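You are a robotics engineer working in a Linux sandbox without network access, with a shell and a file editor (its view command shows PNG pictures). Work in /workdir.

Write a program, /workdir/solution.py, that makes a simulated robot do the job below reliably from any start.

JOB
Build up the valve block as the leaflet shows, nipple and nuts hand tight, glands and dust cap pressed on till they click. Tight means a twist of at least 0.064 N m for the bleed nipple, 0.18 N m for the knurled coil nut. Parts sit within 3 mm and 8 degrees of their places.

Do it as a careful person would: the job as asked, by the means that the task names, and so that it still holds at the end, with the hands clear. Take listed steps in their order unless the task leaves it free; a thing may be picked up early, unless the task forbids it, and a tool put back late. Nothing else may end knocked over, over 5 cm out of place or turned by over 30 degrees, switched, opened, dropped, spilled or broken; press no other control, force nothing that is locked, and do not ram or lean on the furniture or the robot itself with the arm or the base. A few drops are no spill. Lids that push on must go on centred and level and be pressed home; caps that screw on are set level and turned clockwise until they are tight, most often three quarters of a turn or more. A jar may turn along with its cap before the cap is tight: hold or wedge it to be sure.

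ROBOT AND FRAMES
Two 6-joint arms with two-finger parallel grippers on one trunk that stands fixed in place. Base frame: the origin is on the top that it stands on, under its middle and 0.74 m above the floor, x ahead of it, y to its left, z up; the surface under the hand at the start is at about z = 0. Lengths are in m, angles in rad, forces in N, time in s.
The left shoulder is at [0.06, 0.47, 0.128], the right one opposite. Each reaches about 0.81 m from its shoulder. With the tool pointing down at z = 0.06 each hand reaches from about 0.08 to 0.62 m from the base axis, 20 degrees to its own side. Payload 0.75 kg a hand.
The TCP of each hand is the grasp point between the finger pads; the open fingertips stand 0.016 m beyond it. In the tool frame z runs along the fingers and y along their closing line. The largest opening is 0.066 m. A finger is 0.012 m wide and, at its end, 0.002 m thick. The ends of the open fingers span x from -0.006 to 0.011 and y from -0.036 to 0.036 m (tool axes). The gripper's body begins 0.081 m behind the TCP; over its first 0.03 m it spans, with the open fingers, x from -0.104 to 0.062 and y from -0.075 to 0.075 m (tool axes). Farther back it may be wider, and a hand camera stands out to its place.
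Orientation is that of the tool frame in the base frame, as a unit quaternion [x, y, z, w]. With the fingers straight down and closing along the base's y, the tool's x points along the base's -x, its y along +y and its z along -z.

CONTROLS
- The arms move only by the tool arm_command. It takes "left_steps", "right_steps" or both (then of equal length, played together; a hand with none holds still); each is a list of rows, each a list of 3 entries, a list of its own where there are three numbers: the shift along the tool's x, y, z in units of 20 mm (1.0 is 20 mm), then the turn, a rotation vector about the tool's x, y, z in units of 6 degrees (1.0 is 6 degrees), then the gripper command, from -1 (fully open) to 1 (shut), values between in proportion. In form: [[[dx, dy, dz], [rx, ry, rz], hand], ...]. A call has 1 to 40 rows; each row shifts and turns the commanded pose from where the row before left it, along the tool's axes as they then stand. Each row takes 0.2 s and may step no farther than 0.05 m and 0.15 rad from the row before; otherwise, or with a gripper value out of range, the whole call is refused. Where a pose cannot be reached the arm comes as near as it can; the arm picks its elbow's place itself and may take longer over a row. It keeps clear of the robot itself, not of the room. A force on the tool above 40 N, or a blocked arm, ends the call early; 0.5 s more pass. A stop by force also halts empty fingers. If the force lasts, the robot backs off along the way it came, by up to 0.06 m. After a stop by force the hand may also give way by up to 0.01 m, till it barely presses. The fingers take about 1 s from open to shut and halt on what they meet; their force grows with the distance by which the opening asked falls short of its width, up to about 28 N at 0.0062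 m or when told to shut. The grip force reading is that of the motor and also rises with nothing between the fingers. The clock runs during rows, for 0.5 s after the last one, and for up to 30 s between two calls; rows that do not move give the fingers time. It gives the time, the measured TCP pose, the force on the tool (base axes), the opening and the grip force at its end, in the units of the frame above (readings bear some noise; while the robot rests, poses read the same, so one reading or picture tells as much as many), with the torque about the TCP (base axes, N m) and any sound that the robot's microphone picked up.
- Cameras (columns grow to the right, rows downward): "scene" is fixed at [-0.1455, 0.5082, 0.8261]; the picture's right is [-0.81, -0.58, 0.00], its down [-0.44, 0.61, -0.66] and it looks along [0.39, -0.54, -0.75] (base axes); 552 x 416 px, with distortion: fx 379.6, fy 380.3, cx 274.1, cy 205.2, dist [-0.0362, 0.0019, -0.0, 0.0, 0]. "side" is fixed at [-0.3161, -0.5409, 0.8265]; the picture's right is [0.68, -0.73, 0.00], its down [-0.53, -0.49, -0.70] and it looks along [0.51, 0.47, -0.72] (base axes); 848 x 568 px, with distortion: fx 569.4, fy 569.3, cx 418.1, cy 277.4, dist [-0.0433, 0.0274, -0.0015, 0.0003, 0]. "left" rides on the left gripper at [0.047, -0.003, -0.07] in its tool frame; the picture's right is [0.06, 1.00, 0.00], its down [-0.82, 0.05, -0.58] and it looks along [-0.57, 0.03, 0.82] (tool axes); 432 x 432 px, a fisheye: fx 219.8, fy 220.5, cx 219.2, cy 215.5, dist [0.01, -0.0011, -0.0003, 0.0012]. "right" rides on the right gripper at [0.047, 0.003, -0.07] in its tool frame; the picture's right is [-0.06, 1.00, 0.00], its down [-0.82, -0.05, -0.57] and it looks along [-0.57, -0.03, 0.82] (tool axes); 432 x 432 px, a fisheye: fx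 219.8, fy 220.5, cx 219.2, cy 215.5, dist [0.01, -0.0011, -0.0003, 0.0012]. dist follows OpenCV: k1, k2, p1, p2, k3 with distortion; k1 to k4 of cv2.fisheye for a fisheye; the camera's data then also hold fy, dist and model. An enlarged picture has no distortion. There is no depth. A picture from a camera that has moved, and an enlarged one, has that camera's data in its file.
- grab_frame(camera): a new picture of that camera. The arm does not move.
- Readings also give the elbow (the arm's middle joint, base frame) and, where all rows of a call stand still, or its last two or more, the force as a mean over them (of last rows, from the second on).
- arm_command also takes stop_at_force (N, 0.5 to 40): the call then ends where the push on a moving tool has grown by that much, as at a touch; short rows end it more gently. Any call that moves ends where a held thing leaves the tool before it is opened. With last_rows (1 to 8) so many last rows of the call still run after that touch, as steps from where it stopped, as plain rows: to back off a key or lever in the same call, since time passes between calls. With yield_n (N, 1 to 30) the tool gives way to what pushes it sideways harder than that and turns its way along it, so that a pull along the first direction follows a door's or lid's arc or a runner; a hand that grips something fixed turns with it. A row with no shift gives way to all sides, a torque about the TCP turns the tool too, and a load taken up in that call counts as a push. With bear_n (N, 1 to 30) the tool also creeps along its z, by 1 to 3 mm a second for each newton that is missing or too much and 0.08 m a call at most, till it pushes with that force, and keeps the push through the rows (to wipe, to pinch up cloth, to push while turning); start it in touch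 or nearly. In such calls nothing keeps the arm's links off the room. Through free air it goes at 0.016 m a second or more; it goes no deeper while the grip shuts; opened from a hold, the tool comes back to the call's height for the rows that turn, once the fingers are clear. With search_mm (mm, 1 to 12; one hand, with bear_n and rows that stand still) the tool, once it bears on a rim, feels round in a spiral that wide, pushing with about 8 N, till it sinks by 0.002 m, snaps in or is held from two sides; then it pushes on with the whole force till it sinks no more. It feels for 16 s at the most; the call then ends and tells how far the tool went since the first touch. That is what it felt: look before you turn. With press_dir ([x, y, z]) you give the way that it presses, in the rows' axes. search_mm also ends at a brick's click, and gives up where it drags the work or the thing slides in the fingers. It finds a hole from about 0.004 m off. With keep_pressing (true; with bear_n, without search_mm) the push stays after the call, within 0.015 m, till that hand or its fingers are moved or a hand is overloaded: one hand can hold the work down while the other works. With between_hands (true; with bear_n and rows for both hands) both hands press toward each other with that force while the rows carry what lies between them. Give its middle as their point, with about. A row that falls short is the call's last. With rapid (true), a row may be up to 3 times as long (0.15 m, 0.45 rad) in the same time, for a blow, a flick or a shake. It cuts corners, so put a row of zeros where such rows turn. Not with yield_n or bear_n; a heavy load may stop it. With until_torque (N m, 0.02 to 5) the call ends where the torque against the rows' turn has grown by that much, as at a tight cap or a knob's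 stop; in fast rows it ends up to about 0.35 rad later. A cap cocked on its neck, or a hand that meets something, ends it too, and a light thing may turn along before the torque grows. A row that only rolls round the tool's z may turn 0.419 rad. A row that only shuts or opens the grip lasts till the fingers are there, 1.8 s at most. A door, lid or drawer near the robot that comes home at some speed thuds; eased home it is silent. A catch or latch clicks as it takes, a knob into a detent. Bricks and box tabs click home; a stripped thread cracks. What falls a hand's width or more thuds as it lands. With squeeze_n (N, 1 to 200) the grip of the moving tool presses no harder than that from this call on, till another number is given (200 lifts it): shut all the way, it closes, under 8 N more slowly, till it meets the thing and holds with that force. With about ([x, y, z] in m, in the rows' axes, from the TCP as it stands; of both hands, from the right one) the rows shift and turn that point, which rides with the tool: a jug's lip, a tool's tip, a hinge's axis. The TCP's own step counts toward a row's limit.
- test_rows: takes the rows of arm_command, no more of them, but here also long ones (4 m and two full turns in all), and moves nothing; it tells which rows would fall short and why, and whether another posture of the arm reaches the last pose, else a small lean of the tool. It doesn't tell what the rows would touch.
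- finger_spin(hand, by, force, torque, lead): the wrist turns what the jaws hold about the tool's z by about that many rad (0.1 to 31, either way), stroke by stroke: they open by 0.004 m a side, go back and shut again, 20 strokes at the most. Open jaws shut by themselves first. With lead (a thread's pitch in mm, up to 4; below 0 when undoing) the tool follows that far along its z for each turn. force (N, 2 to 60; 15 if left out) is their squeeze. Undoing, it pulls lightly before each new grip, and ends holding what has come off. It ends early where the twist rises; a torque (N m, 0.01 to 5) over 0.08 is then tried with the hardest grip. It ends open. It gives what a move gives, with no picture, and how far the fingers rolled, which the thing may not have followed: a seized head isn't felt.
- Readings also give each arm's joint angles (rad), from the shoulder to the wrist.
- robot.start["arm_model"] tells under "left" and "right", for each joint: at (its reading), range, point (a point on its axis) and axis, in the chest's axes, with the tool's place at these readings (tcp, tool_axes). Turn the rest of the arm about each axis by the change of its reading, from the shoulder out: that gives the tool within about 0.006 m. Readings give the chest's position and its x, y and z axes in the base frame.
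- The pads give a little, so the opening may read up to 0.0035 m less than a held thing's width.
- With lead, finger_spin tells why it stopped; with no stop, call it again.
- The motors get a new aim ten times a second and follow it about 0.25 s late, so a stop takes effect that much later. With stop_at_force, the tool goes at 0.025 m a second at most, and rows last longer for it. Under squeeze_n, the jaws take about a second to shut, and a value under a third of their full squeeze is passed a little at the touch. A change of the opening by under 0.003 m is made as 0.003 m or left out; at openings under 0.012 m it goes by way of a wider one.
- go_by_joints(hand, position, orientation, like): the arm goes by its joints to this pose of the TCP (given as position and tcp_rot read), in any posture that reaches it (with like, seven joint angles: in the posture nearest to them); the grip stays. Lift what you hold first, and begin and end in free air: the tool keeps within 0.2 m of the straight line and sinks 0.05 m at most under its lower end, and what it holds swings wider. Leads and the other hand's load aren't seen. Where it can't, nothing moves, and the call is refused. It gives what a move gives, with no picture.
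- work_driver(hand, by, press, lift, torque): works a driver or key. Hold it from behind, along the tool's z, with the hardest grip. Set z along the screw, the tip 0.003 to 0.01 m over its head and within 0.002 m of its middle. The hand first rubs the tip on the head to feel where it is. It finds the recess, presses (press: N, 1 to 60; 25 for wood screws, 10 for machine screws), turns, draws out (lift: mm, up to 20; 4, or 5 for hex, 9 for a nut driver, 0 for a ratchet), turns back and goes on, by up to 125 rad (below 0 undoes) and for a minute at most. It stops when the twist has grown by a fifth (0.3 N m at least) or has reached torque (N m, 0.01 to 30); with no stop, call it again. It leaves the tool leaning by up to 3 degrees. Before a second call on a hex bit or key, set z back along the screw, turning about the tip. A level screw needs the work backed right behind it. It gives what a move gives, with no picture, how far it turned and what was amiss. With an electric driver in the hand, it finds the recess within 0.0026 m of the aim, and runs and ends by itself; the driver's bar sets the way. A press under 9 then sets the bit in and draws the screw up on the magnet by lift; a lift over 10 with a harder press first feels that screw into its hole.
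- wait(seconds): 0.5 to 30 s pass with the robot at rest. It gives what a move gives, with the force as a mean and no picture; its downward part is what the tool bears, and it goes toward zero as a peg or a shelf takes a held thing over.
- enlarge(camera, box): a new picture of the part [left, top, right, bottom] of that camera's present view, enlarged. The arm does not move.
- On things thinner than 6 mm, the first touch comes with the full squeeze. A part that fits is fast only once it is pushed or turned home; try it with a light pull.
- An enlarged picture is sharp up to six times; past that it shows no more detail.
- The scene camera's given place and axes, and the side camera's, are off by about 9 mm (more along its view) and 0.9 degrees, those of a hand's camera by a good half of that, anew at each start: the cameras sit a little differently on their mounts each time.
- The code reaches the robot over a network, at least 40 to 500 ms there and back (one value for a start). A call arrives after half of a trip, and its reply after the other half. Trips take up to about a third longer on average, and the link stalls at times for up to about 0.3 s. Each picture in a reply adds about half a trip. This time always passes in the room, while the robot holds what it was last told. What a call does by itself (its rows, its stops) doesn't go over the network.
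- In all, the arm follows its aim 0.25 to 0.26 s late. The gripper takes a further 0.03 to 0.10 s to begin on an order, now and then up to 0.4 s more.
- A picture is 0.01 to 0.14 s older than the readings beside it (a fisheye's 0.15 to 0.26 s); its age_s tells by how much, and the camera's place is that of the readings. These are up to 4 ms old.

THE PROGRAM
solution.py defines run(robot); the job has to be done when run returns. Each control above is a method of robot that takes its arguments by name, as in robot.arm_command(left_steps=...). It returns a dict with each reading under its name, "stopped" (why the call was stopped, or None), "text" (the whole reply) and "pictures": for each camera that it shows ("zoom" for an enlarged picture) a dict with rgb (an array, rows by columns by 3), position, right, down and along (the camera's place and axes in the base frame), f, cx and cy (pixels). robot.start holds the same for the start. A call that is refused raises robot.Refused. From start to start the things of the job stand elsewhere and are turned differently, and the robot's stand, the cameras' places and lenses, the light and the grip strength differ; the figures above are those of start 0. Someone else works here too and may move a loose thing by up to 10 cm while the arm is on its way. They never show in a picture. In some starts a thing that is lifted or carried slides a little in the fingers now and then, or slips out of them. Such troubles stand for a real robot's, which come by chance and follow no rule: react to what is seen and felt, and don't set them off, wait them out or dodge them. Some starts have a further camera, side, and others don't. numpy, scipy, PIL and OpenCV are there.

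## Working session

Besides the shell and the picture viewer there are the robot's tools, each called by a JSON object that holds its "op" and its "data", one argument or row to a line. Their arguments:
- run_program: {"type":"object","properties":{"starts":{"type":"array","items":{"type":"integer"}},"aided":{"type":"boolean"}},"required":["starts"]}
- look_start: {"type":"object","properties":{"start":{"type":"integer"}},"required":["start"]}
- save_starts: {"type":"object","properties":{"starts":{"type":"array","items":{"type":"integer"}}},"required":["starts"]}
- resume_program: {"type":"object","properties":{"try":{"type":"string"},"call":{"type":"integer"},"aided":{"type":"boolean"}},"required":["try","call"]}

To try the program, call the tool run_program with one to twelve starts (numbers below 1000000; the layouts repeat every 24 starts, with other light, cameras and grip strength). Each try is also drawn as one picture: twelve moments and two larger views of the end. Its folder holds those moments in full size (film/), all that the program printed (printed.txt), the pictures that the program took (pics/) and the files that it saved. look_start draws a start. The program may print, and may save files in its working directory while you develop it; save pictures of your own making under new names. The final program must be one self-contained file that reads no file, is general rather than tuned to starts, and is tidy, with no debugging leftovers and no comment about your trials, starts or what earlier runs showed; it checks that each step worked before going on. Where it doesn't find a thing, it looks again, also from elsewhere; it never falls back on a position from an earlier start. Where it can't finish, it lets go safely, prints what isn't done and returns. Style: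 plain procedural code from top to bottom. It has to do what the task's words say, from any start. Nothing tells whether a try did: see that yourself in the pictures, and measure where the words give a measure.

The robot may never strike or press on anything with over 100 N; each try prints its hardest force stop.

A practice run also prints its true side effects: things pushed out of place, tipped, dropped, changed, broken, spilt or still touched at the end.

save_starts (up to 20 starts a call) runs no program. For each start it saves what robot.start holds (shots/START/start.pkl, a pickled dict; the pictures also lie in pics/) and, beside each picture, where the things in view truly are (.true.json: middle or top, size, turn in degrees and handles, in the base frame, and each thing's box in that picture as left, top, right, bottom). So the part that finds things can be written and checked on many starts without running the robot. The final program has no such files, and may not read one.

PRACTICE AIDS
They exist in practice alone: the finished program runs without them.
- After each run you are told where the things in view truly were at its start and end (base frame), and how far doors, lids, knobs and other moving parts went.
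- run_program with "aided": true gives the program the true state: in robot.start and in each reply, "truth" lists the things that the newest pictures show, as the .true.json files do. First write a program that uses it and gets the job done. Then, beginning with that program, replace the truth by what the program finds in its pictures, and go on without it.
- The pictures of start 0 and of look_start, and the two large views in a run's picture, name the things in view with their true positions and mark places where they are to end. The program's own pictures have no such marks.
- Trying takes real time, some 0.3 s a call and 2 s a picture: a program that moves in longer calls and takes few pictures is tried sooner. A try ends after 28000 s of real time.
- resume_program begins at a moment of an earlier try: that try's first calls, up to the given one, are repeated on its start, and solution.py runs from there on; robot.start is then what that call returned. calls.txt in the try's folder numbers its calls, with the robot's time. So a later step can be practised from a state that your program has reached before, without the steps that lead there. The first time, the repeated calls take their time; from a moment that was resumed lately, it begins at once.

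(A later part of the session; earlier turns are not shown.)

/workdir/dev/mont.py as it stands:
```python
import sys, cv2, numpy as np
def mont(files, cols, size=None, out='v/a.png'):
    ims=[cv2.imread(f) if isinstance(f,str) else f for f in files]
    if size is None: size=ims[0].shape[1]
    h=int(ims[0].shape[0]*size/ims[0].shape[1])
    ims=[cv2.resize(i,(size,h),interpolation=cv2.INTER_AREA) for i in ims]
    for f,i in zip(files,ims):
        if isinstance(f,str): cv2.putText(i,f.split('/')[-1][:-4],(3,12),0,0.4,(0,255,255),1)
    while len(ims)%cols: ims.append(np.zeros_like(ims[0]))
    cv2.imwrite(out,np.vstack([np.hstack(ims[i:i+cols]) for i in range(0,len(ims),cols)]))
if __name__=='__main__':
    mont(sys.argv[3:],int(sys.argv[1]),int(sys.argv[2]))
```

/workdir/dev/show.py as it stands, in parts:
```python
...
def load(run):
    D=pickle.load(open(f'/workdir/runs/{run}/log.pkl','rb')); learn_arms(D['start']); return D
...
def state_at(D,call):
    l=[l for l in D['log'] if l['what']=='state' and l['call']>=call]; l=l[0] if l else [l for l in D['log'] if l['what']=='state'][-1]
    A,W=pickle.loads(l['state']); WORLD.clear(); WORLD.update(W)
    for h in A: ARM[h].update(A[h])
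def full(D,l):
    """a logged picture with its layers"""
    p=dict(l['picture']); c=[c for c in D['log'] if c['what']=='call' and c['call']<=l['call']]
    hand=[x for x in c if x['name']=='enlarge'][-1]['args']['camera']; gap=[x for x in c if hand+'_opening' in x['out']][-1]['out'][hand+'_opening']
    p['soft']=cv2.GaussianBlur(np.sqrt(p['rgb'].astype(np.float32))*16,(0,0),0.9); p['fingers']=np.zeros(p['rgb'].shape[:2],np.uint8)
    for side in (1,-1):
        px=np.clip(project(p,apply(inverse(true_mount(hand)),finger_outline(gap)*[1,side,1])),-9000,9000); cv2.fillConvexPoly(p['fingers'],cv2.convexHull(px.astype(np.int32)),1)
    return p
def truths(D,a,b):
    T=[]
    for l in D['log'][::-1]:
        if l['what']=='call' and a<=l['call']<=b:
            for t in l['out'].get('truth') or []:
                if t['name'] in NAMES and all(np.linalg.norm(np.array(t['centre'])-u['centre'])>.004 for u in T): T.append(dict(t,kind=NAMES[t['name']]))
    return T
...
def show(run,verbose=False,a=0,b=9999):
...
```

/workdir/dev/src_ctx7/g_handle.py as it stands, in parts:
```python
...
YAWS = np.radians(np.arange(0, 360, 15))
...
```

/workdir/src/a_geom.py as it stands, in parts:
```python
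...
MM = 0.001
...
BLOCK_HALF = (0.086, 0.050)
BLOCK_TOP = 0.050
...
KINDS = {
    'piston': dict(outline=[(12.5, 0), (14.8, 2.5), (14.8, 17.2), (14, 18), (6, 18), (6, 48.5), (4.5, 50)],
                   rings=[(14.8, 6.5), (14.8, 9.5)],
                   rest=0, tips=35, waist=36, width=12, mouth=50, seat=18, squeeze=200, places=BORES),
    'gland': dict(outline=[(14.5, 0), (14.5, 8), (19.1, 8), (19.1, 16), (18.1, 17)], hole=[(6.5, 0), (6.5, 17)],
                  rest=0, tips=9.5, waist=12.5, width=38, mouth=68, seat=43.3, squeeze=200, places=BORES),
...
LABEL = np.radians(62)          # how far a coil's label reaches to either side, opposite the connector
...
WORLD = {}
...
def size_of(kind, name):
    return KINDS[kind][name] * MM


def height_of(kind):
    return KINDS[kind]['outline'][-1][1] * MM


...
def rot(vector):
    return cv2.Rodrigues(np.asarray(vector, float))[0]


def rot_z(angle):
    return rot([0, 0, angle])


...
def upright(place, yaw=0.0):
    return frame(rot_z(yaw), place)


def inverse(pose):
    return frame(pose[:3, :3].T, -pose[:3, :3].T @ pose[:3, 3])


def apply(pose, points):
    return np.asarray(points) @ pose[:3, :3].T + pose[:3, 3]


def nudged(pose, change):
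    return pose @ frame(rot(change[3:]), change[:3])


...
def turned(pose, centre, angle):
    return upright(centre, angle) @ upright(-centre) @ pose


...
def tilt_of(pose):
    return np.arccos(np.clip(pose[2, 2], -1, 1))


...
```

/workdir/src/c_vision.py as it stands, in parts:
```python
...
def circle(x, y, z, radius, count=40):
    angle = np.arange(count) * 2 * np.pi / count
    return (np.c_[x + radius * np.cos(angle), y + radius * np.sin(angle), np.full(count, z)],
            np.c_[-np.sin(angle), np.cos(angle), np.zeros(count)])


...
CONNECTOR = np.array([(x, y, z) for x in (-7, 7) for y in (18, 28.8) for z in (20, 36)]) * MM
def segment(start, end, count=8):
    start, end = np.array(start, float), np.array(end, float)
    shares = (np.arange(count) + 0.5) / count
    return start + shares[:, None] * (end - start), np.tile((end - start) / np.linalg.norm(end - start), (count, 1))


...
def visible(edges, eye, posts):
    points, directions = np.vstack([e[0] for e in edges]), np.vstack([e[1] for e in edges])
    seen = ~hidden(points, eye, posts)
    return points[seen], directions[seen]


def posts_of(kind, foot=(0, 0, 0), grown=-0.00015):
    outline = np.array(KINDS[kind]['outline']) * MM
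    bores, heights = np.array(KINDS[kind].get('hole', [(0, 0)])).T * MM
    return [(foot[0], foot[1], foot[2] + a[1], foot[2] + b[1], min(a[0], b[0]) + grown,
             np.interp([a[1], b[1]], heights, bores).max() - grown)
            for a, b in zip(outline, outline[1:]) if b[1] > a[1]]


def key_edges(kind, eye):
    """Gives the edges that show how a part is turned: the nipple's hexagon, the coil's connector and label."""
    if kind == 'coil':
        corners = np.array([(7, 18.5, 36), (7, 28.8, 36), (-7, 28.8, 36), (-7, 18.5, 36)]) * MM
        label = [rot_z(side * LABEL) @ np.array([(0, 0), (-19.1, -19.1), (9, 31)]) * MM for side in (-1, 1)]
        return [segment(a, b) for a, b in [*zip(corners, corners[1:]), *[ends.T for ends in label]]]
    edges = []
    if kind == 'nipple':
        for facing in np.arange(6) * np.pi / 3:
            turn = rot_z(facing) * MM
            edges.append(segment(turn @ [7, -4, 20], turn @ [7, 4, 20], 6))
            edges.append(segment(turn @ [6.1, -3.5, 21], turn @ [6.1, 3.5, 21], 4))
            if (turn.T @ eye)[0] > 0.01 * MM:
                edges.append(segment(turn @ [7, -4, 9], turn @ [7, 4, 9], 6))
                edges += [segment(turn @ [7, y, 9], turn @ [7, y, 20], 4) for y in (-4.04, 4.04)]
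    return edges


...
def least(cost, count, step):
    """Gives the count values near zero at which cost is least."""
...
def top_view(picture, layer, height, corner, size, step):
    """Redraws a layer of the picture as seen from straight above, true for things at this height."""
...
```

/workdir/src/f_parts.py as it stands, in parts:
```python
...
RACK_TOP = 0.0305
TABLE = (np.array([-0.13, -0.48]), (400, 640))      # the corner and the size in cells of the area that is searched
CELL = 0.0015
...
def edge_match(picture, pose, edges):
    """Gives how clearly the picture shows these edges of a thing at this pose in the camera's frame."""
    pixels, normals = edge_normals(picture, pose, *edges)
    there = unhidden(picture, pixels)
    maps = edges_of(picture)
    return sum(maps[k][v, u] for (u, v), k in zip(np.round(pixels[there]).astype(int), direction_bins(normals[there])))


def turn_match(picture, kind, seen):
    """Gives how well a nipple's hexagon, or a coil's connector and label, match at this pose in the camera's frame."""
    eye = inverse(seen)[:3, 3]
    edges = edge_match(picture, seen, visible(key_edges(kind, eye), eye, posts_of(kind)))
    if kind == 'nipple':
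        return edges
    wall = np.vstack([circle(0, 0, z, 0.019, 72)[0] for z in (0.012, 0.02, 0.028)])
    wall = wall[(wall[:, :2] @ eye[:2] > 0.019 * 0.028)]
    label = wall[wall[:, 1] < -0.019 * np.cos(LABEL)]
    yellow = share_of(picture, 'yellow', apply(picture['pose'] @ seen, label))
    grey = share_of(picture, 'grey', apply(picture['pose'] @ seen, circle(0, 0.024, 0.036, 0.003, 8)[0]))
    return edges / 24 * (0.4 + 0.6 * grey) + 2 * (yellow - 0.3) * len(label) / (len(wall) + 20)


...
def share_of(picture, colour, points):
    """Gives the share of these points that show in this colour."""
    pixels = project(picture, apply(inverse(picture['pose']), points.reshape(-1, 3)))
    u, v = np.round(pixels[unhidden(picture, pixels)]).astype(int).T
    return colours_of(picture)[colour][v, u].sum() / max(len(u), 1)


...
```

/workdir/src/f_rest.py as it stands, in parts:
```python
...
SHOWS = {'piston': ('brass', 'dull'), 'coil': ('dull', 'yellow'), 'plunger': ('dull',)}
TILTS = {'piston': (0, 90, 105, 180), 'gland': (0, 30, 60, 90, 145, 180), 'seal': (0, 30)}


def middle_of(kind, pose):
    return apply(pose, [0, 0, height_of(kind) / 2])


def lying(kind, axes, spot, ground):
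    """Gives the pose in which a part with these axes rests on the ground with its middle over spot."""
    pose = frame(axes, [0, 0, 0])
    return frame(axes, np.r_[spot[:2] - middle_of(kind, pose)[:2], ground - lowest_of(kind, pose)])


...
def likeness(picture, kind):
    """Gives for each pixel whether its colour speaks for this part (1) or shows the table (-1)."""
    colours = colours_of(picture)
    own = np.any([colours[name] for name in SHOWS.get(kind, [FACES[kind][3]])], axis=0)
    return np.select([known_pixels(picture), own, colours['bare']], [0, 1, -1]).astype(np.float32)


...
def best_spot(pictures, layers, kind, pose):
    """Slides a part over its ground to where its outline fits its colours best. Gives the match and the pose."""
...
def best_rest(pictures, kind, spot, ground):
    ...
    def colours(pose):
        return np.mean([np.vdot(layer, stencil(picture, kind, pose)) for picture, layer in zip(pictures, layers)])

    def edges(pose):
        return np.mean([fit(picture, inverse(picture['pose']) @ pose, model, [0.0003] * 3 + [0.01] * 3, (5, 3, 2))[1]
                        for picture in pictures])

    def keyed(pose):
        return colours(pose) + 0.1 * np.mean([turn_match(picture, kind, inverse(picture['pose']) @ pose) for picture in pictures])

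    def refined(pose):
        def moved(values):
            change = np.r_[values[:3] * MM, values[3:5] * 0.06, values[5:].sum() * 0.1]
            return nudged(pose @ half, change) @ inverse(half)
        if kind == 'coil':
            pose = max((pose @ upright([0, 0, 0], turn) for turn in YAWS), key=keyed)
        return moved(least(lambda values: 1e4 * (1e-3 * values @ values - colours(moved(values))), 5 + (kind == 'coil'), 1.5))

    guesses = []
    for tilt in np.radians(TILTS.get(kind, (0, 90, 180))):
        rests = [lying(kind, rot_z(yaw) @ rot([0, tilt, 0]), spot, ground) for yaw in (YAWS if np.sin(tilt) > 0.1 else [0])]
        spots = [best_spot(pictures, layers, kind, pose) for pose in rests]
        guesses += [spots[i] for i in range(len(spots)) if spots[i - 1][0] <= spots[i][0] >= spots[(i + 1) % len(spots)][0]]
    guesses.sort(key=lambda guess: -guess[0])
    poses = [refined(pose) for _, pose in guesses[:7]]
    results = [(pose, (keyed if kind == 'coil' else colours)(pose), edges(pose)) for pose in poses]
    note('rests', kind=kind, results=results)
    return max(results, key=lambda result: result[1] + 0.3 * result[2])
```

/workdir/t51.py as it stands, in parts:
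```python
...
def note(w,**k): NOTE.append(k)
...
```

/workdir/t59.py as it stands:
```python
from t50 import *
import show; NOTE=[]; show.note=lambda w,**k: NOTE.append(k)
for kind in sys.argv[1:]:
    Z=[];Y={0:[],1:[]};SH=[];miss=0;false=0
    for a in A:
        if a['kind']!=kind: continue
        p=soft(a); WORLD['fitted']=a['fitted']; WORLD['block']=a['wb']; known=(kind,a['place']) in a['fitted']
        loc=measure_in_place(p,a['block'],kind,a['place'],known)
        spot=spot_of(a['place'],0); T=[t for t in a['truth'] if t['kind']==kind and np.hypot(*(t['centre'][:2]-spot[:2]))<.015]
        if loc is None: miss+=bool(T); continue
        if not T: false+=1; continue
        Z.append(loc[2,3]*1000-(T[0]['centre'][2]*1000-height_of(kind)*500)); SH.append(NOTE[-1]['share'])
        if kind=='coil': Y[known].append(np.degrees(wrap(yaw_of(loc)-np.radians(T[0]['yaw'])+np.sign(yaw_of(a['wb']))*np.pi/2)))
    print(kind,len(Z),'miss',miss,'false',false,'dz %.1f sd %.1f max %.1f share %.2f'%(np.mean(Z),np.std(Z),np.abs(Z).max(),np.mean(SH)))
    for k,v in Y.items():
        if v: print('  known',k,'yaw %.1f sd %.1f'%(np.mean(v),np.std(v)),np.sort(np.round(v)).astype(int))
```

View /workdir/v/a.png

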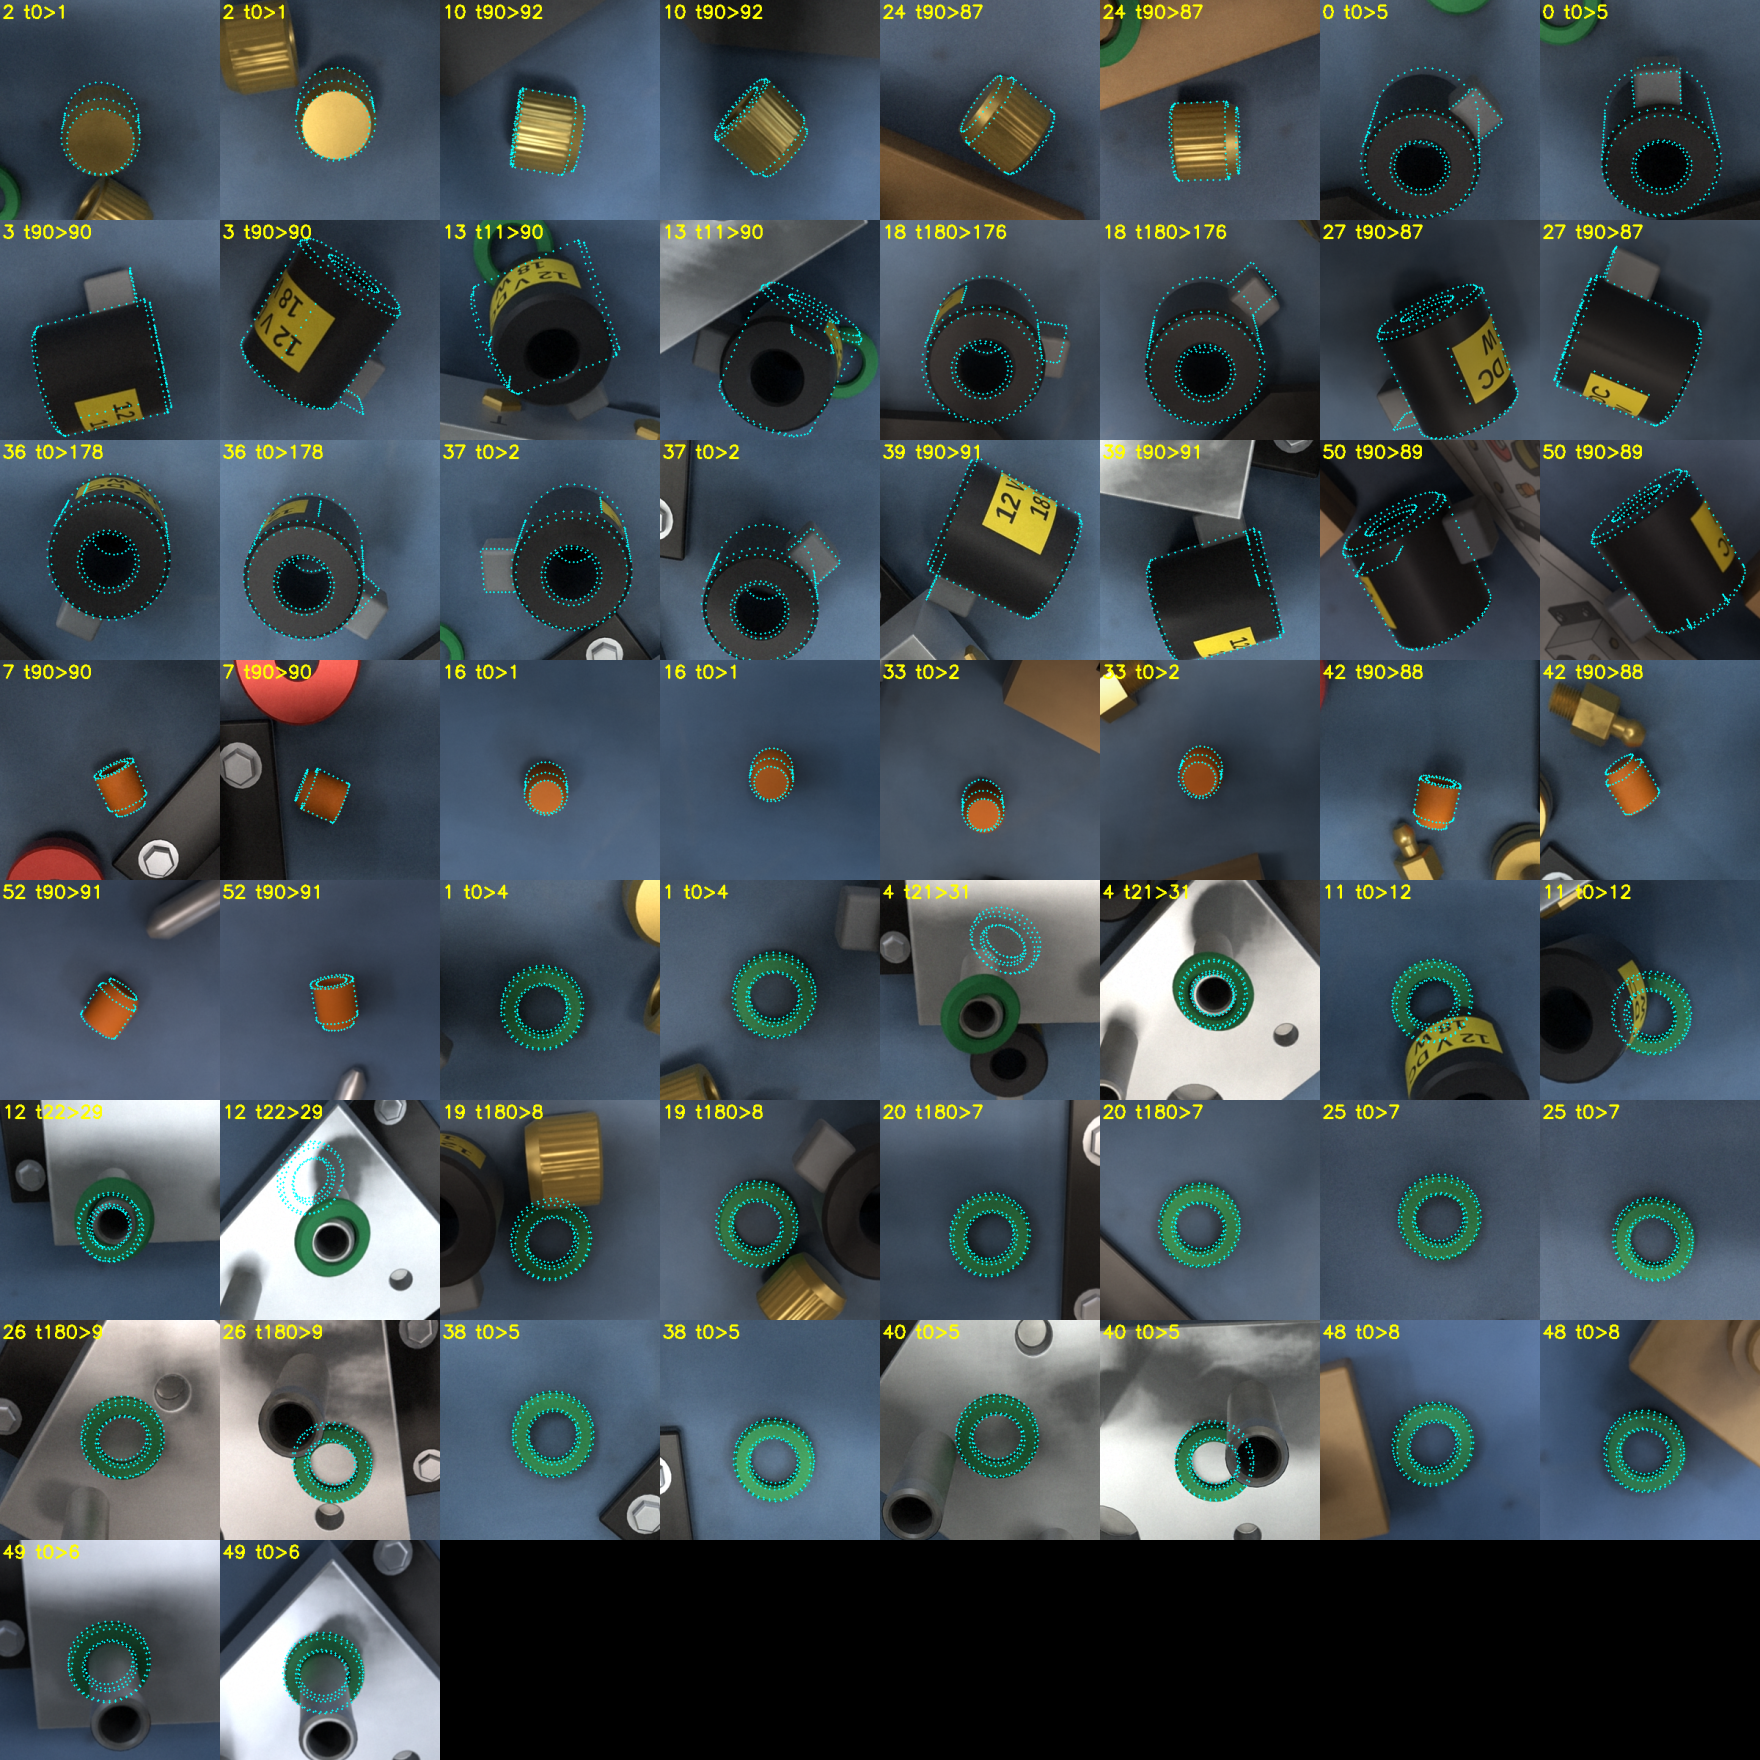

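```bash
cd /workdir; python3 - <<'E'
import sys; sys.path.insert(0,'/workdir')
from dev.sub import *
cut('src/f_rest.py','    def keyed(pose):',None,'''    def keyed(pose):
        turn = np.mean([turn_match(picture, kind, inverse(picture['pose']) @ pose) for picture in pictures]) if kind == 'coil' else 0
        return colours(pose) + 0.15 * turn

    def refined(pose):
        def moved(values):
            return nudged(pose @ half, np.r_[values[:3] * MM, values[3:] * 0.06, 0]) @ inverse(half)
        for _ in range(1 + (kind == 'coil')):
            if kind == 'coil':
                pose = max((pose @ upright([0, 0, 0], turn) for turn in np.radians(np.arange(0, 360, 8))), key=keyed)
            pose = moved(least(lambda values: 10 * values @ values - 1e4 * colours(moved(values)), 5, 1.5))
        return pose

    guesses = []
    for tilt in np.radians(TILTS.get(kind, (0, 90, 180))):
        rests = [lying(kind, rot_z(yaw) @ rot([0, tilt, 0]), spot, ground) for yaw in (YAWS if np.sin(tilt) > 0.1 else [0])]
        matches, poses = zip(*[best_spot(pictures, layers, kind, pose) for pose in rests])
        peaks = [i for i in np.argsort(matches)[::-1] if matches[i - 1] <= matches[i] >= matches[(i + 1) % len(matches)]]
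        guesses += [poses[i] for i in peaks[:4]]
    if kind == 'coil':
        guesses += [turned(pose, middle_of(kind, pose), np.pi) for pose in guesses if abs(pose[2, 2]) < 0.1]
    results = [(pose, keyed(pose), edges(pose)) for pose in map(refined, guesses)]
    note('rests', kind=kind, results=results)
    return max(results, key=lambda result: result[1] + 0.3 * result[2])
''')
cut('src/c_vision.py',"        corners = np.array([(7, 18.5, 36)","    edges = []\n    if kind == 'nipple'",'''        label = [rot_z(side * LABEL) @ np.array([(0, 0), (-19.1, -19.1), (9, 31)]) * MM for side in (-1, 1)]
        middle = CONNECTOR.mean(axis=0)
        box = [(a, b) for i, a in enumerate(CONNECTOR) for b in CONNECTOR[:i] if (a != b).sum() == 1
               and max(a[1], b[1]) > middle[1] and ((eye - a) * (a - middle) > 0)[a == b].any()]
        return [segment(a, b) for a, b in [*box, *[ends.T for ends in label]]]
''')
sub('src/f_parts.py',"""    edges = edge_match(picture, seen, visible(key_edges(kind, eye), eye, posts_of(kind)))
    if kind == 'nipple':
        return edges
""","""    edges = visible(key_edges(kind, eye), eye, posts_of(kind))
    if kind == 'nipple':
        return edge_match(picture, seen, edges)
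""","return edges / 24 * (0.4","return edge_match(picture, seen, edges) / max(24, len(edges[0])) ** 0.5 / 5 * (0.4")
E
python3 t59.py coil; python3 t57.py coil,piston,gland
```

```text
coil 117 miss 0 false 0 dz 0.4 sd 1.1 max 4.8 share 0.57
  known 0 yaw -0.0 sd 1.5 [-4 -3 -2 -2 -2 -2 -2 -2 -2 -2 -2 -1 -1 -1 -1 -1 -1 -1 -1 -1 -1 -1 -1 -1 -1  0  0  0  0  0  0  0  0  0  0  0  0  0  0  0  0  0  0  0  0  0  0  0  0  0  0  0  0  0  0  0  0  0  0  0  0  0  0  0  1  1  1  1  1  1  1  1  1
  1  1  1  1  2  2  2  3  4  4  5  5]
  known 1 yaw -0.9 sd 1.9 [-8 -5 -3 -3 -2 -2 -2 -2 -2 -2 -1 -1 -1 -1 -1  0  0  0  0  0  0  0  0  0  0  0  0  0  1  1  2  3]
 0 s0 coil    t  0>  6 dz +1.7 low +0.1  8s |   6:0.75/0.39  174:0.65/0.38   74:0.62/0.14   74:0.59/0.15
 3 s0 coil    t 90> 90 dz +4.4 low +2.2  8s |  90:0.92/0.67   90:0.92/0.67   90:0.71/0.63   90:0.71/0.63
13 s2 coil    t 11> 13 dz +1.5 low +0.1  8s |  13:0.77/0.57  166:0.60/0.52   84:0.48/0.22   83:0.47/0.22
18 s4 coil    t180>174 dz +2.9 low +1.3  8s | 174:0.73/0.37    2:0.64/0.49   91:0.53/0.12   97:0.50/0.13
27 s5 coil    t 90> 87 dz +2.1 low -0.8  8s |  87:0.98/0.55   87:0.98/0.55   93:0.77/0.59   93:0.77/0.59
36 s7 coil    t  0>  3 dz +2.0 low +1.2  8s |   3:0.90/0.65  178:0.74/0.37   73:0.69/0.14   88:0.65/0.11
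37 s7 coil    t  0>  1 dz +2.4 low +2.1  8s |   1:0.76/0.45  179:0.63/0.67   77:0.65/0.16   78:0.63/0.16
39 s7 coil    t 90> 91 dz +2.7 low +1.4  9s |  91:0.91/0.65   91:0.91/0.61   89:0.79/0.70   88:0.79/0.63
50 s9 coil    t 90> 90 dz -0.7 low +0.1  8s |  90:0.68/0.51   90:0.67/0.52   90:0.60/0.48   88:0.54/0.37
 8 s0 piston  t  0>  0 dz +1.8 low +1.7  4s |   0:0.82/0.82  129:0.63/0.16  115:0.60/0.18  119:0.60/0.16
23 s4 piston  t105>106 dz +1.9 low +1.8  4s | 106:0.66/0.47  105:0.65/0.44    2:0.48/0.12  124:0.47/0.13
29 s5 piston  t  0>  0 dz -0.4 low -0.5  4s |   0:0.71/0.78  125:0.58/0.12  120:0.56/0.16  108:0.51/0.13
35 s5 piston  t105>107 dz +2.7 low +2.0  4s | 107:0.72/0.62   84:0.64/0.30    5:0.49/0.14  112:0.49/0.14
41 s7 piston  t  0>  1 dz +2.8 low +2.6  5s |   1:0.74/0.74  121:0.56/0.14  118:0.51/0.17  120:0.49/0.15
46 s7 piston  t 90> 90 dz +2.7 low +2.9  5s |  90:0.68/0.57    2:0.52/0.19  110:0.49/0.23  116:0.46/0.13
54 s9 piston  t 90> 87 dz +1.2 low +0.5  4s |  87:0.76/0.43    5:0.58/0.13  105:0.56/0.19  107:0.49/0.18
 5 s0 gland   t180>179 dz +2.1 low +2.3  8s | 179:0.72/0.55    9:0.69/0.40  157:0.70/0.30  156:0.70/0.27
17 s2 gland   t  0>  2 dz +1.1 low +1.1  7s |   2:0.75/0.69   14:0.73/0.32  176:0.73/0.29   24:0.73/0.28
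28 s5 gland   t145>144 dz +0.7 low +0.2  6s | 144:0.69/0.46   29:0.67/0.33   25:0.67/0.33  154:0.66/0.27
30 s5 gland   t  0>  4 dz +1.8 low +1.3  7s |   4:0.54/0.61  178:0.54/0.29  157:0.53/0.18  151:0.52/0.23
44 s7 gland   t  0>  5 dz +2.9 low +2.0  7s |   5:0.75/0.49   15:0.75/0.36   20:0.73/0.28   21:0.73/0.26
47 s7 gland   t  0>  1 dz +3.3 low +3.4  7s |   1:0.72/0.67   17:0.72/0.31  156:0.73/0.25   25:0.72/0.29
55 s9 gland   t  0>  2 dz +1.0 low +1.1  8s |   2:0.74/0.59   13:0.72/0.31  176:0.74/0.22   11:0.71/0.29
```

View /workdir/v/a.png

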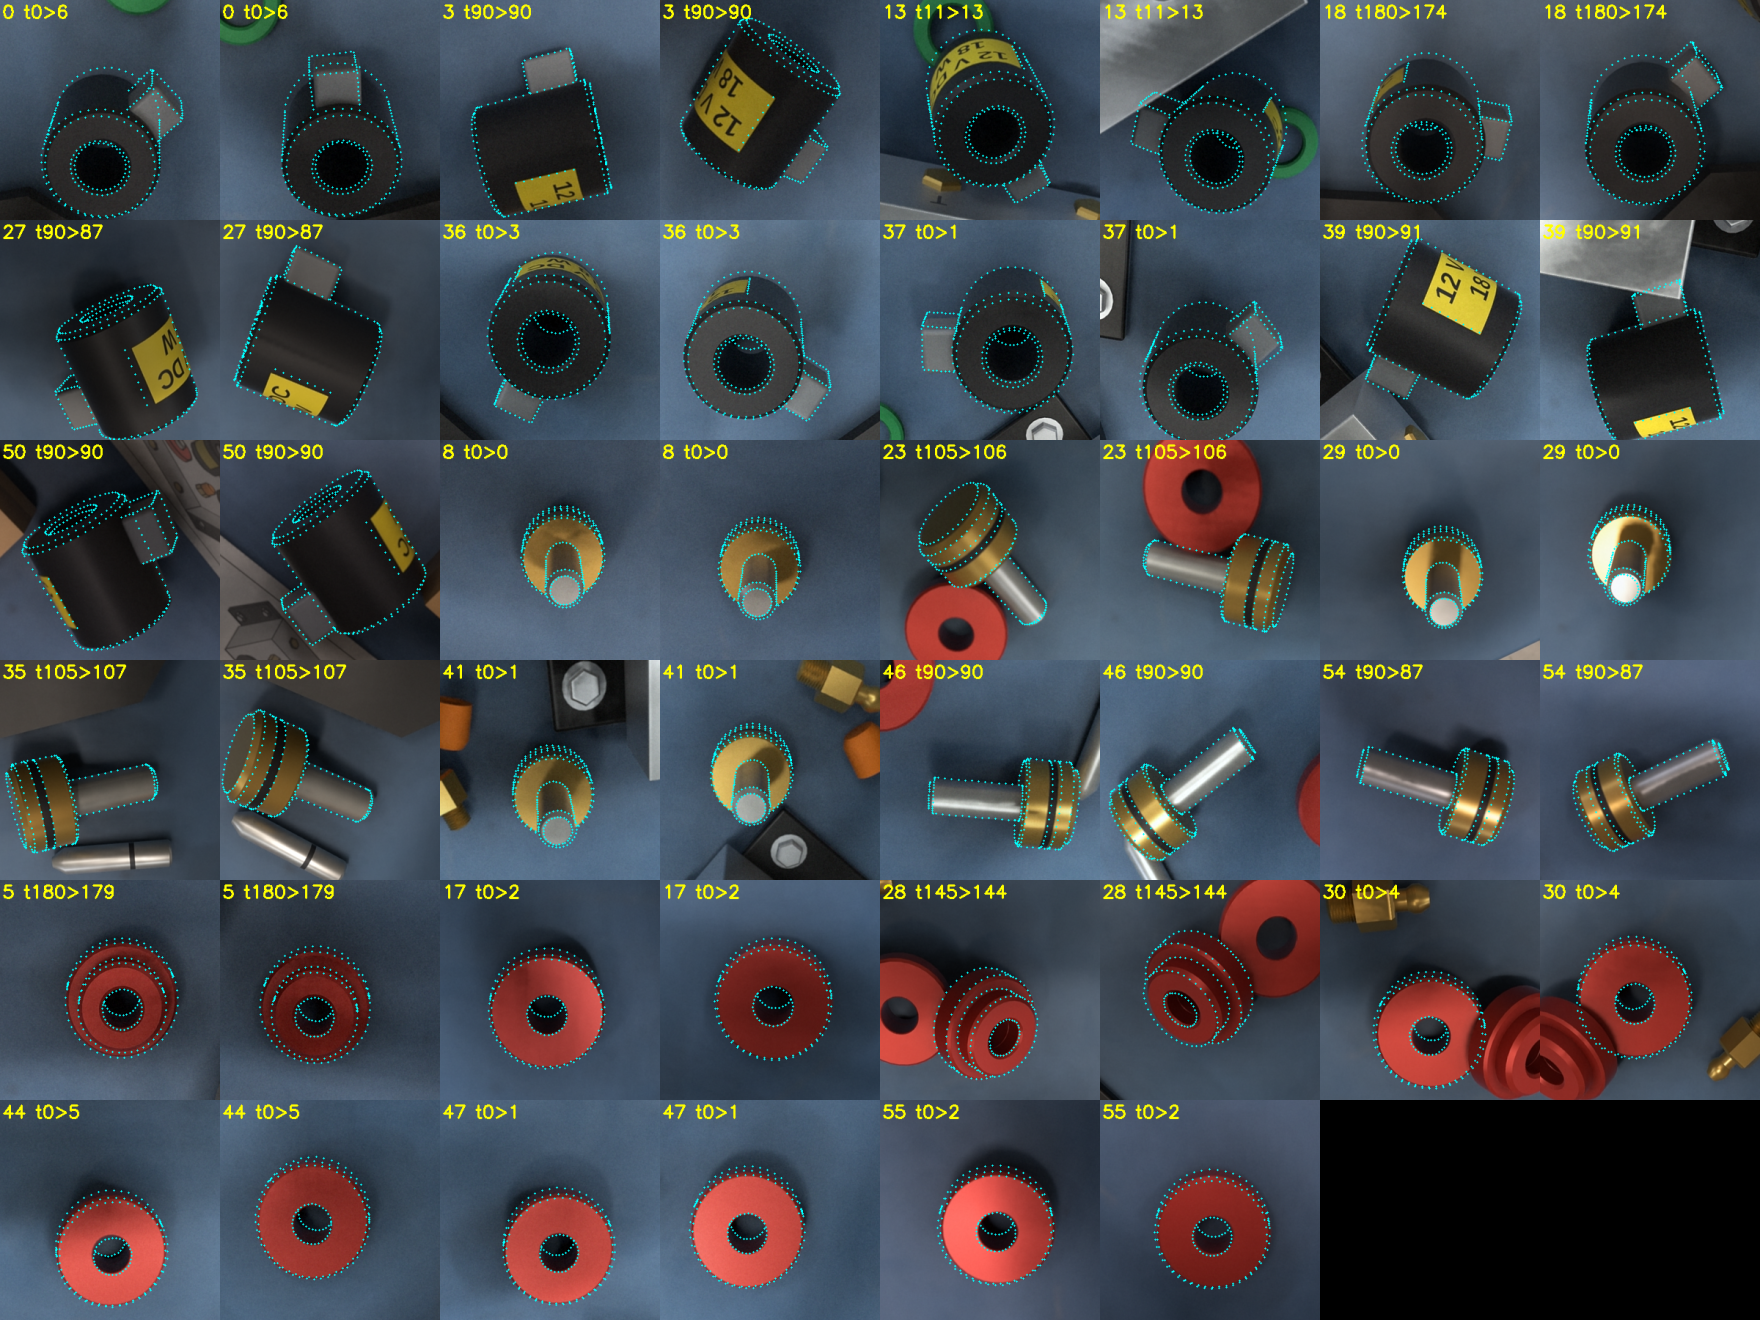

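```bash
cd /workdir; python3 t57.py nipple,plunger
```

```text
 6 s0 nipple  t  0>  3 dz +2.7 low +2.5  3s |   3:0.60/0.64  179:0.58/0.23   86:0.37/0.15   94:0.38/0.08
14 s2 nipple  t 90> 91 dz +1.8 low +1.8  2s |  91:0.51/0.34   86:0.48/0.16   16:0.40/0.21  163:0.42/0.15
21 s4 nipple  t 90> 90 dz -0.4 low -0.4  3s |  90:0.29/0.32   95:0.28/0.15    3:0.20/0.13  180:0.19/0.11
32 s5 nipple  t 90> 95 dz +2.0 low +1.7  3s |  95:0.67/0.43   89:0.57/0.21  161:0.46/0.20    7:0.41/0.22
43 s7 nipple  t 90> 91 dz +3.7 low +3.6  3s |  91:0.67/0.47   92:0.58/0.30   12:0.45/0.23   93:0.42/0.05
53 s9 nipple  t 90> 91 dz +0.6 low +0.5  3s |  91:0.62/0.38   93:0.53/0.19  178:0.39/0.16    3:0.39/0.14
 9 s0 plunger t 90> 89 dz +2.7 low +2.3  2s |  89:0.65/0.75   93:0.59/0.41  172:0.36/0.26    7:0.35/0.24
15 s2 plunger t 90> 92 dz +0.0 low -0.6  2s |  92:0.36/0.19    4:0.30/0.18   90:0.30/0.17  176:0.29/0.16
22 s4 plunger t  0>161 dz +5.1 low +4.5  2s | 161:0.39/0.28    7:0.33/0.39   88:0.21/0.07   92:0.21/0.08
31 s5 plunger t  0>175 dz+19.1 low +0.3  2s | 175:0.22/0.20    4:0.21/0.10   93:0.20/0.09   88:0.21/0.04
34 s5 plunger t 90> 95 dz +2.9 low +0.9  2s |  95:0.83/0.45   88:0.76/0.27  163:0.63/0.43   13:0.55/0.26
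45 s7 plunger t 90> 90 dz +2.6 low +2.5  2s |  90:0.68/0.63   92:0.64/0.34    7:0.51/0.35  173:0.51/0.32
51 s9 plunger t 90> 90 dz +1.5 low +1.4  2s |  90:0.73/0.46   92:0.69/0.33  173:0.37/0.27    8:0.35/0.20
```

View /workdir/v/a.png

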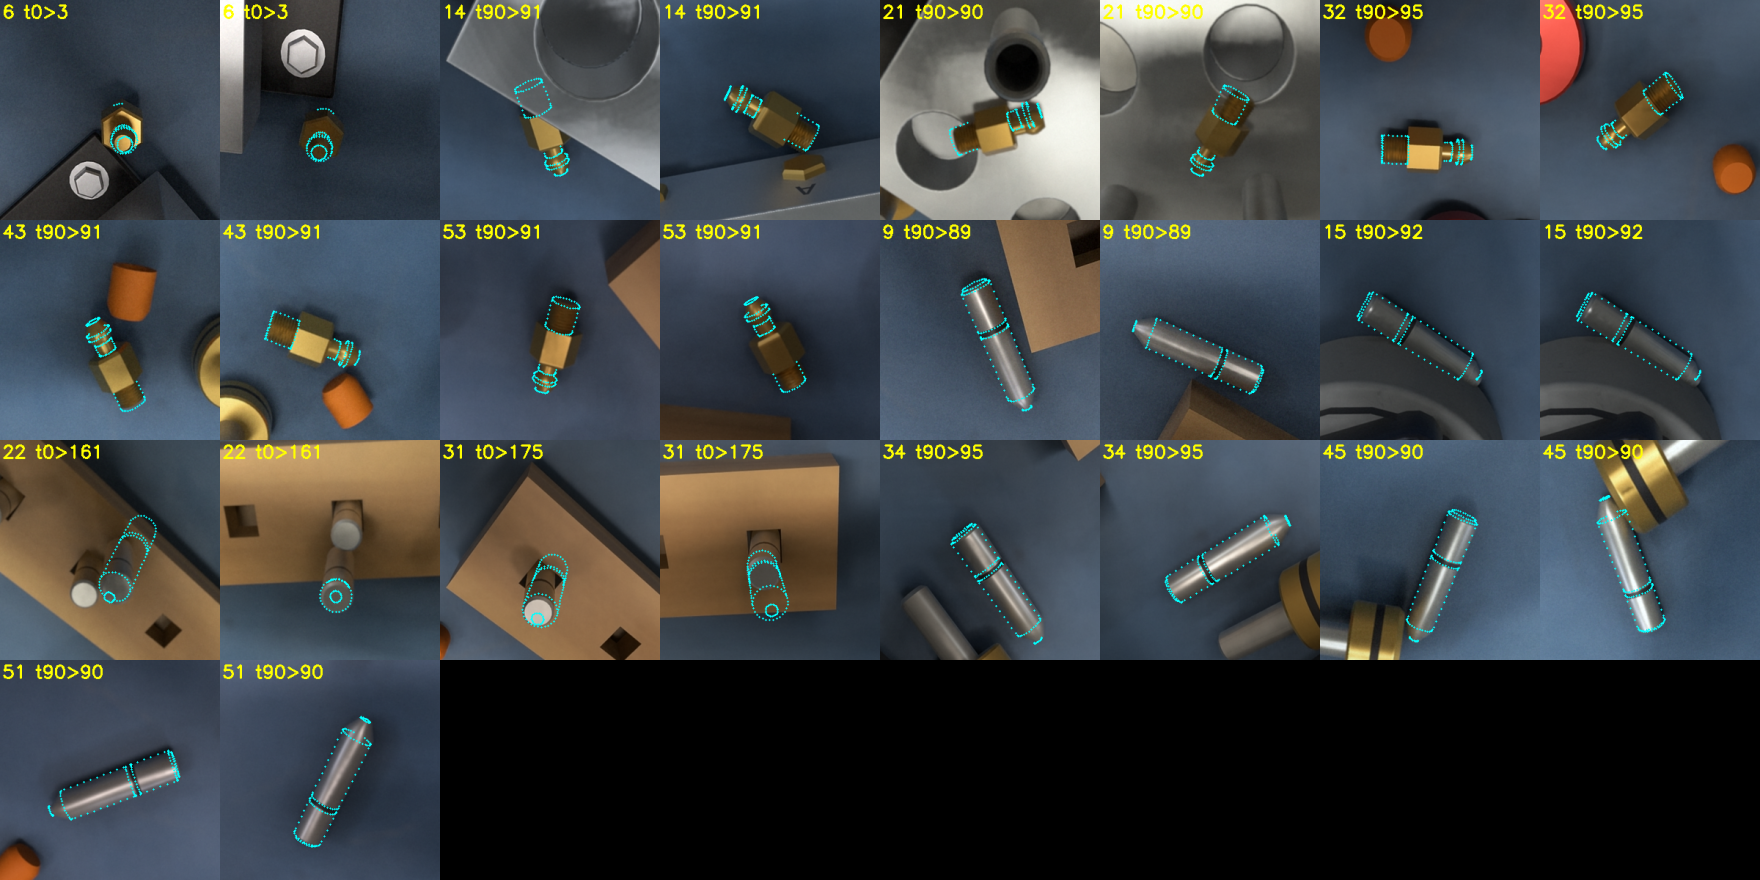

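```bash
cd /workdir; python3 - <<'E'
import sys; sys.path.insert(0,'/workdir')
from dev.sub import *
sub('src/f_rest.py',"""    return max(results, key=lambda result: result[1] + 0.3 * result[2])
""","""    return max(results, key=lambda result: result[1] + 0.4 * result[2] + 0.04 * (tilt_of(result[0]) < 0.2))


def stray_colours(pictures, kind):
    \"\"\"Gives for each ground and each cell how much of this kind's colours shows there that no known part explains.\"\"\"
    radius = np.sqrt(size_of(kind, 'width') * max(height_of(kind), 0.015) / np.pi)
    disc = np.float32(np.hypot(*np.meshgrid(*[np.arange(-10, 11) * 2 * CELL] * 2)) < radius)
    layers = [np.maximum(likeness(picture, kind), 0) for picture in pictures]
    maps = []
    for ground in GROUNDS:
        views = [top_view(picture, layer, ground + radius / 2, TABLE[0], np.array(TABLE[1]) // 2, 2 * CELL)
                 for picture, layer in zip(pictures, layers)]
        second, best = np.sort([cv2.filter2D(view, -1, disc / disc.sum()) for view in views], axis=0)[-2:]
        maps.append(0.4 * best + 0.6 * second)
    return np.array(maps)


def find_fallen(pictures, kind):
    \"\"\"Adds a part of this kind to the loose parts where its colours have newly turned up.\"\"\"
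    new = stray_colours(pictures, kind) - [cv2.dilate(layer, np.ones((3, 3))) for layer in WORLD['usual'][kind]]
    peaks = np.argwhere((new == [cv2.dilate(layer, np.ones((9, 9))) for layer in new]) & (new > 0.12))
    for level, v, u in sorted(peaks, key=lambda peak: -new[tuple(peak)] + 0.05 * (peak[0] == 1)):
        spot = np.r_[TABLE[0] + np.array([u, v]) * 2 * CELL, GROUNDS[level]]
        x, y, _ = np.abs(apply(inverse(WORLD['block']), spot))
        on_block = x < BLOCK_HALF[0] and y < BLOCK_HALF[1]
        on_rack = any(np.linalg.norm(spot[:2] - rack[:2]) < 0.035 for rack in WORLD['racks'])
        taken = [part['pose'][:2, 3] for part in WORLD['parts'] if part['kind'] == kind and part.get('fell')]
        fresh = all(np.linalg.norm(spot[:2] - other) > 0.025 for other in taken + WORLD['decoys'])
        if fresh and (not on_block, on_rack, on_block)[level]:
            note('stray', kind=kind, spot=spot, match=new[level, v, u])
            WORLD['parts'].append(dict(kind=kind, pose=upright(spot), ground=spot[2], fell=True))
            return
""","def middle_of(","GROUNDS = (0.0, RACK_TOP, BLOCK_TOP)\n\n\ndef middle_of(","'seal': (0, 30)}\n\n\n","'seal': (0, 30)}\n")
E
cat > t61.py <<'E'
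import sys,time; sys.path.insert(0,'/workdir/dev')
from show import *
import show
from multiprocessing import Pool
cv2.setNumThreads(1)
def one(n):
    D=load('017_start%d'%n); C={l['tag']:l['call'] for l in D['log'] if l['what']=='state'}; out=[]; N=[]
    show.note=lambda w,**k: N.append(dict(k,what=w))
    state_at(D,C['survey']); P0=[full(D,l) for l in D['log'] if l['what']=='survey' and l['call']<=C['survey']]
    t=time.time(); usual={k:stray_colours(P0,k) for k in KINDS}; out.append('s%d usual %.0fs  seal wood %s'%(n,time.time()-t,['%.2f'%max(share_of(p,'wood',circle(*q['pose'][:2,3],RACK_TOP,.016)[0]) for p in P0) for q in WORLD['parts'] if q['kind']=='seal']))
    state_at(D,C['dropped']); P=[full(D,l) for l in D['log'] if l['what']=='survey' and l['call']>C['dropped']]; old=list(WORLD['parts']); WORLD.update(usual=usual,decoys=[])
    T=truths(D,C['dropped'],C['end']); T=[t for t in T if all(np.hypot(*(t['centre'][:2]-p['pose'][:2,3]))>.012 or t.get('tilt',0)>20 for p in old)]
    for kind in KINDS:
        WORLD['parts']=list(old); N.clear()
        for _ in range(3): find_fallen(P,kind)
        s='  %-7s true %s | '%(kind,' '.join('(%.0f,%.0f,%.0f)'%tuple(np.array(t['centre'])*1000) for t in T if t['kind']==kind))
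        for c in N:
            d,k=min([(np.hypot(*(t['centre'][:2]-c['spot'][:2])),t['kind']) for t in T])
            s+='%.2f g%.0f %s; '%(c['match'],c['spot'][2]*1000,('OK%.0f'%(d*1000) if k==kind else k) if d<.025 else '(%.0f,%.0f)'%tuple(c['spot'][:2]*1000))
        out.append(s)
    return out
if __name__=='__main__':
    for o in Pool(2).map(one,[int(a) for a in sys.argv[1:]] or (0,2,4,5,7,9),1): print('\n'.join(o))
E
python3 t61.py
```

```text
s0 usual 9s  seal wood ['0.86', '1.00', '0.78']
  piston  true (53,175,25) | 1.00 g0 coil; 1.00 g0 OK5; 0.98 g0 (161,-252); 
  gland   true (38,90,9) | 0.99 g0 OK7; 
  nipple  true (227,94,16) | 1.00 g0 (158,-252); 0.97 g0 piston; 0.87 g0 coil; 
  cap     true (158,112,7) | 0.98 g0 OK3; 0.55 g30 (239,201); 0.47 g30 (254,240); 
  plunger true (197,193,5) | 1.00 g0 coil; 0.64 g0 OK6; 0.48 g0 piston; 
  seal    true (157,-300,3) (200,-72,99) | 0.77 g0 OK6; 0.42 g50 OK9; 0.23 g0 (227,-144); 
  coil    true (232,-197,17) | 0.87 g0 OK9; 0.57 g0 piston; 0.49 g0 (161,-258); 
  nut     true  | 0.94 g0 (161,-252); 0.90 g0 piston; 0.88 g30 (305,-273); 
s2 usual 9s  seal wood ['0.75', '0.83', '1.00']
  piston  true (-521,-224,-728) | 0.99 g0 coil; 0.97 g0 nut; 0.84 g30 (299,-258); 
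  gland   true (205,187,9) | 0.97 g0 OK2; 
  nipple  true (111,33,7) | 0.98 g0 nut; 0.79 g0 coil; 0.81 g30 (299,-258); 
  cap     true (96,177,8) | 0.85 g0 OK1; 0.14 g0 (272,111); 0.15 g30 (254,93); 
  plunger true (33,40,5) | 0.87 g0 coil; 0.31 g0 nipple; 0.22 g0 cap; 
  seal    true (78,-76,3) (200,-73,99) | 0.57 g0 OK6; 0.57 g50 OK22; 0.42 g50 OK12; 
  coil    true (100,-57,22) | 0.80 g0 OK5; 0.54 g0 nut; 0.27 g0 nipple; 
  nut     true (80,-343,13) | 0.94 g0 OK6; 0.84 g30 (299,-258); 0.84 g30 (293,-201); 
s4 usual 5s  seal wood ['0.93', '1.00', '0.85']
  piston  true (89,170,12) | 1.00 g0 seal; 0.99 g0 OK18; 0.95 g0 coil; 
  gland   true  | 
  nipple  true (174,29,57) | 1.00 g0 seal; 1.00 g0 piston; 0.78 g30 (248,81); 
  cap     true (395,-282,-732) | 0.73 g30 (296,-204); 0.49 g0 (305,-159); 0.40 g0 (257,102); 
  plunger true  | 0.86 g0 coil; 0.48 g0 piston; 0.29 g0 (305,171); 
  seal    true (177,-152,3) (163,-233,3) | 0.69 g0 OK2; 0.66 g0 OK7; 
  coil    true (104,-336,20) | 0.80 g0 OK6; 0.56 g0 piston; 0.53 g0 seal; 
  nut     true  | 0.97 g0 seal; 0.94 g0 piston; 0.76 g30 (299,-159); 
s5 usual 5s  seal wood ['1.00', '0.97', '1.00']
  piston  true (42,-344,12) | 1.00 g0 coil; 1.00 g0 (242,-165); 1.00 g0 nut; 
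  gland   true (140,-203,17) | 0.92 g0 OK10; 
  nipple  true (96,-251,7) | 1.00 g0 nut; 1.00 g0 (68,-348); 0.95 g0 coil; 
  cap     true (61,-268,8) | 0.92 g0 OK7; 0.56 g30 (26,-129); 0.44 g0 (-37,270); 
  plunger true (40,-316,5) | 0.96 g0 (233,-186); 0.79 g0 piston; 0.69 g0 OK10; 
  seal    true (129,27,53) (178,120,3) | 0.71 g0 OK5; 0.49 g50 OK5; 
  coil    true (211,-174,17) | 0.92 g0 OK16; 0.68 g0 piston; 0.53 g0 nut; 
  nut     true (-6,164,13) | 0.98 g0 OK5; 0.91 g0 (68,-351); 0.88 g50 (164,-6); 
s7 usual 8s  seal wood ['0.90', '0.68', '0.82']
  piston  true (285,-248,15) | 1.00 g0 (281,96); 1.00 g0 OK24; 0.98 g0 (392,318); 
  gland   true (229,-264,9) | 1.00 g0 OK13; 
  nipple  true (231,-142,7) | 0.99 g0 (389,318); 0.96 g0 piston; 0.76 g0 coil; 
  cap     true (209,-134,7) | 0.91 g0 OK6; 0.14 g0 (77,-132); 
  plunger true (284,-206,5) | 0.93 g0 coil; 0.81 g0 piston; 0.64 g0 OK14; 
  seal    true (145,158,3) (169,60,53) | 0.62 g0 OK4; 0.43 g50 OK10; 
  coil    true (254,97,18) | 0.84 g0 OK18; 0.65 g0 piston; 0.54 g0 (386,321); 
  nut     true  | 0.91 g0 (392,318); 0.82 g0 piston; 0.77 g30 (14,231); 
s9 usual 8s  seal wood ['1.00', '0.85', '0.88']
  piston  true (173,261,15) | 0.98 g0 OK15; 0.98 g0 (125,-153); 0.98 g0 coil; 
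  gland   true (316,307,9) | 1.00 g0 OK3; 0.19 g0 (467,192); 
  nipple  true (215,206,7) | 0.98 g0 piston; 0.98 g0 (125,-150); 0.92 g0 coil; 
  cap     true (86,200,7) | 0.98 g0 OK1; 0.55 g30 (278,120); 0.45 g30 (278,81); 
  plunger true (132,190,5) | 0.88 g0 coil; 0.74 g0 piston; 0.60 g0 (122,-156); 
  seal    true (288,-203,3) (200,-74,53) | 0.75 g0 OK2; 0.64 g50 OK5; 0.43 g0 (224,-66); 
  coil    true (323,25,20) | 0.68 g0 OK9; 0.50 g0 piston; 0.48 g0 (125,-153); 
  nut     true  | 0.91 g0 piston; 0.88 g0 (125,-150); 0.83 g0 coil; 
```

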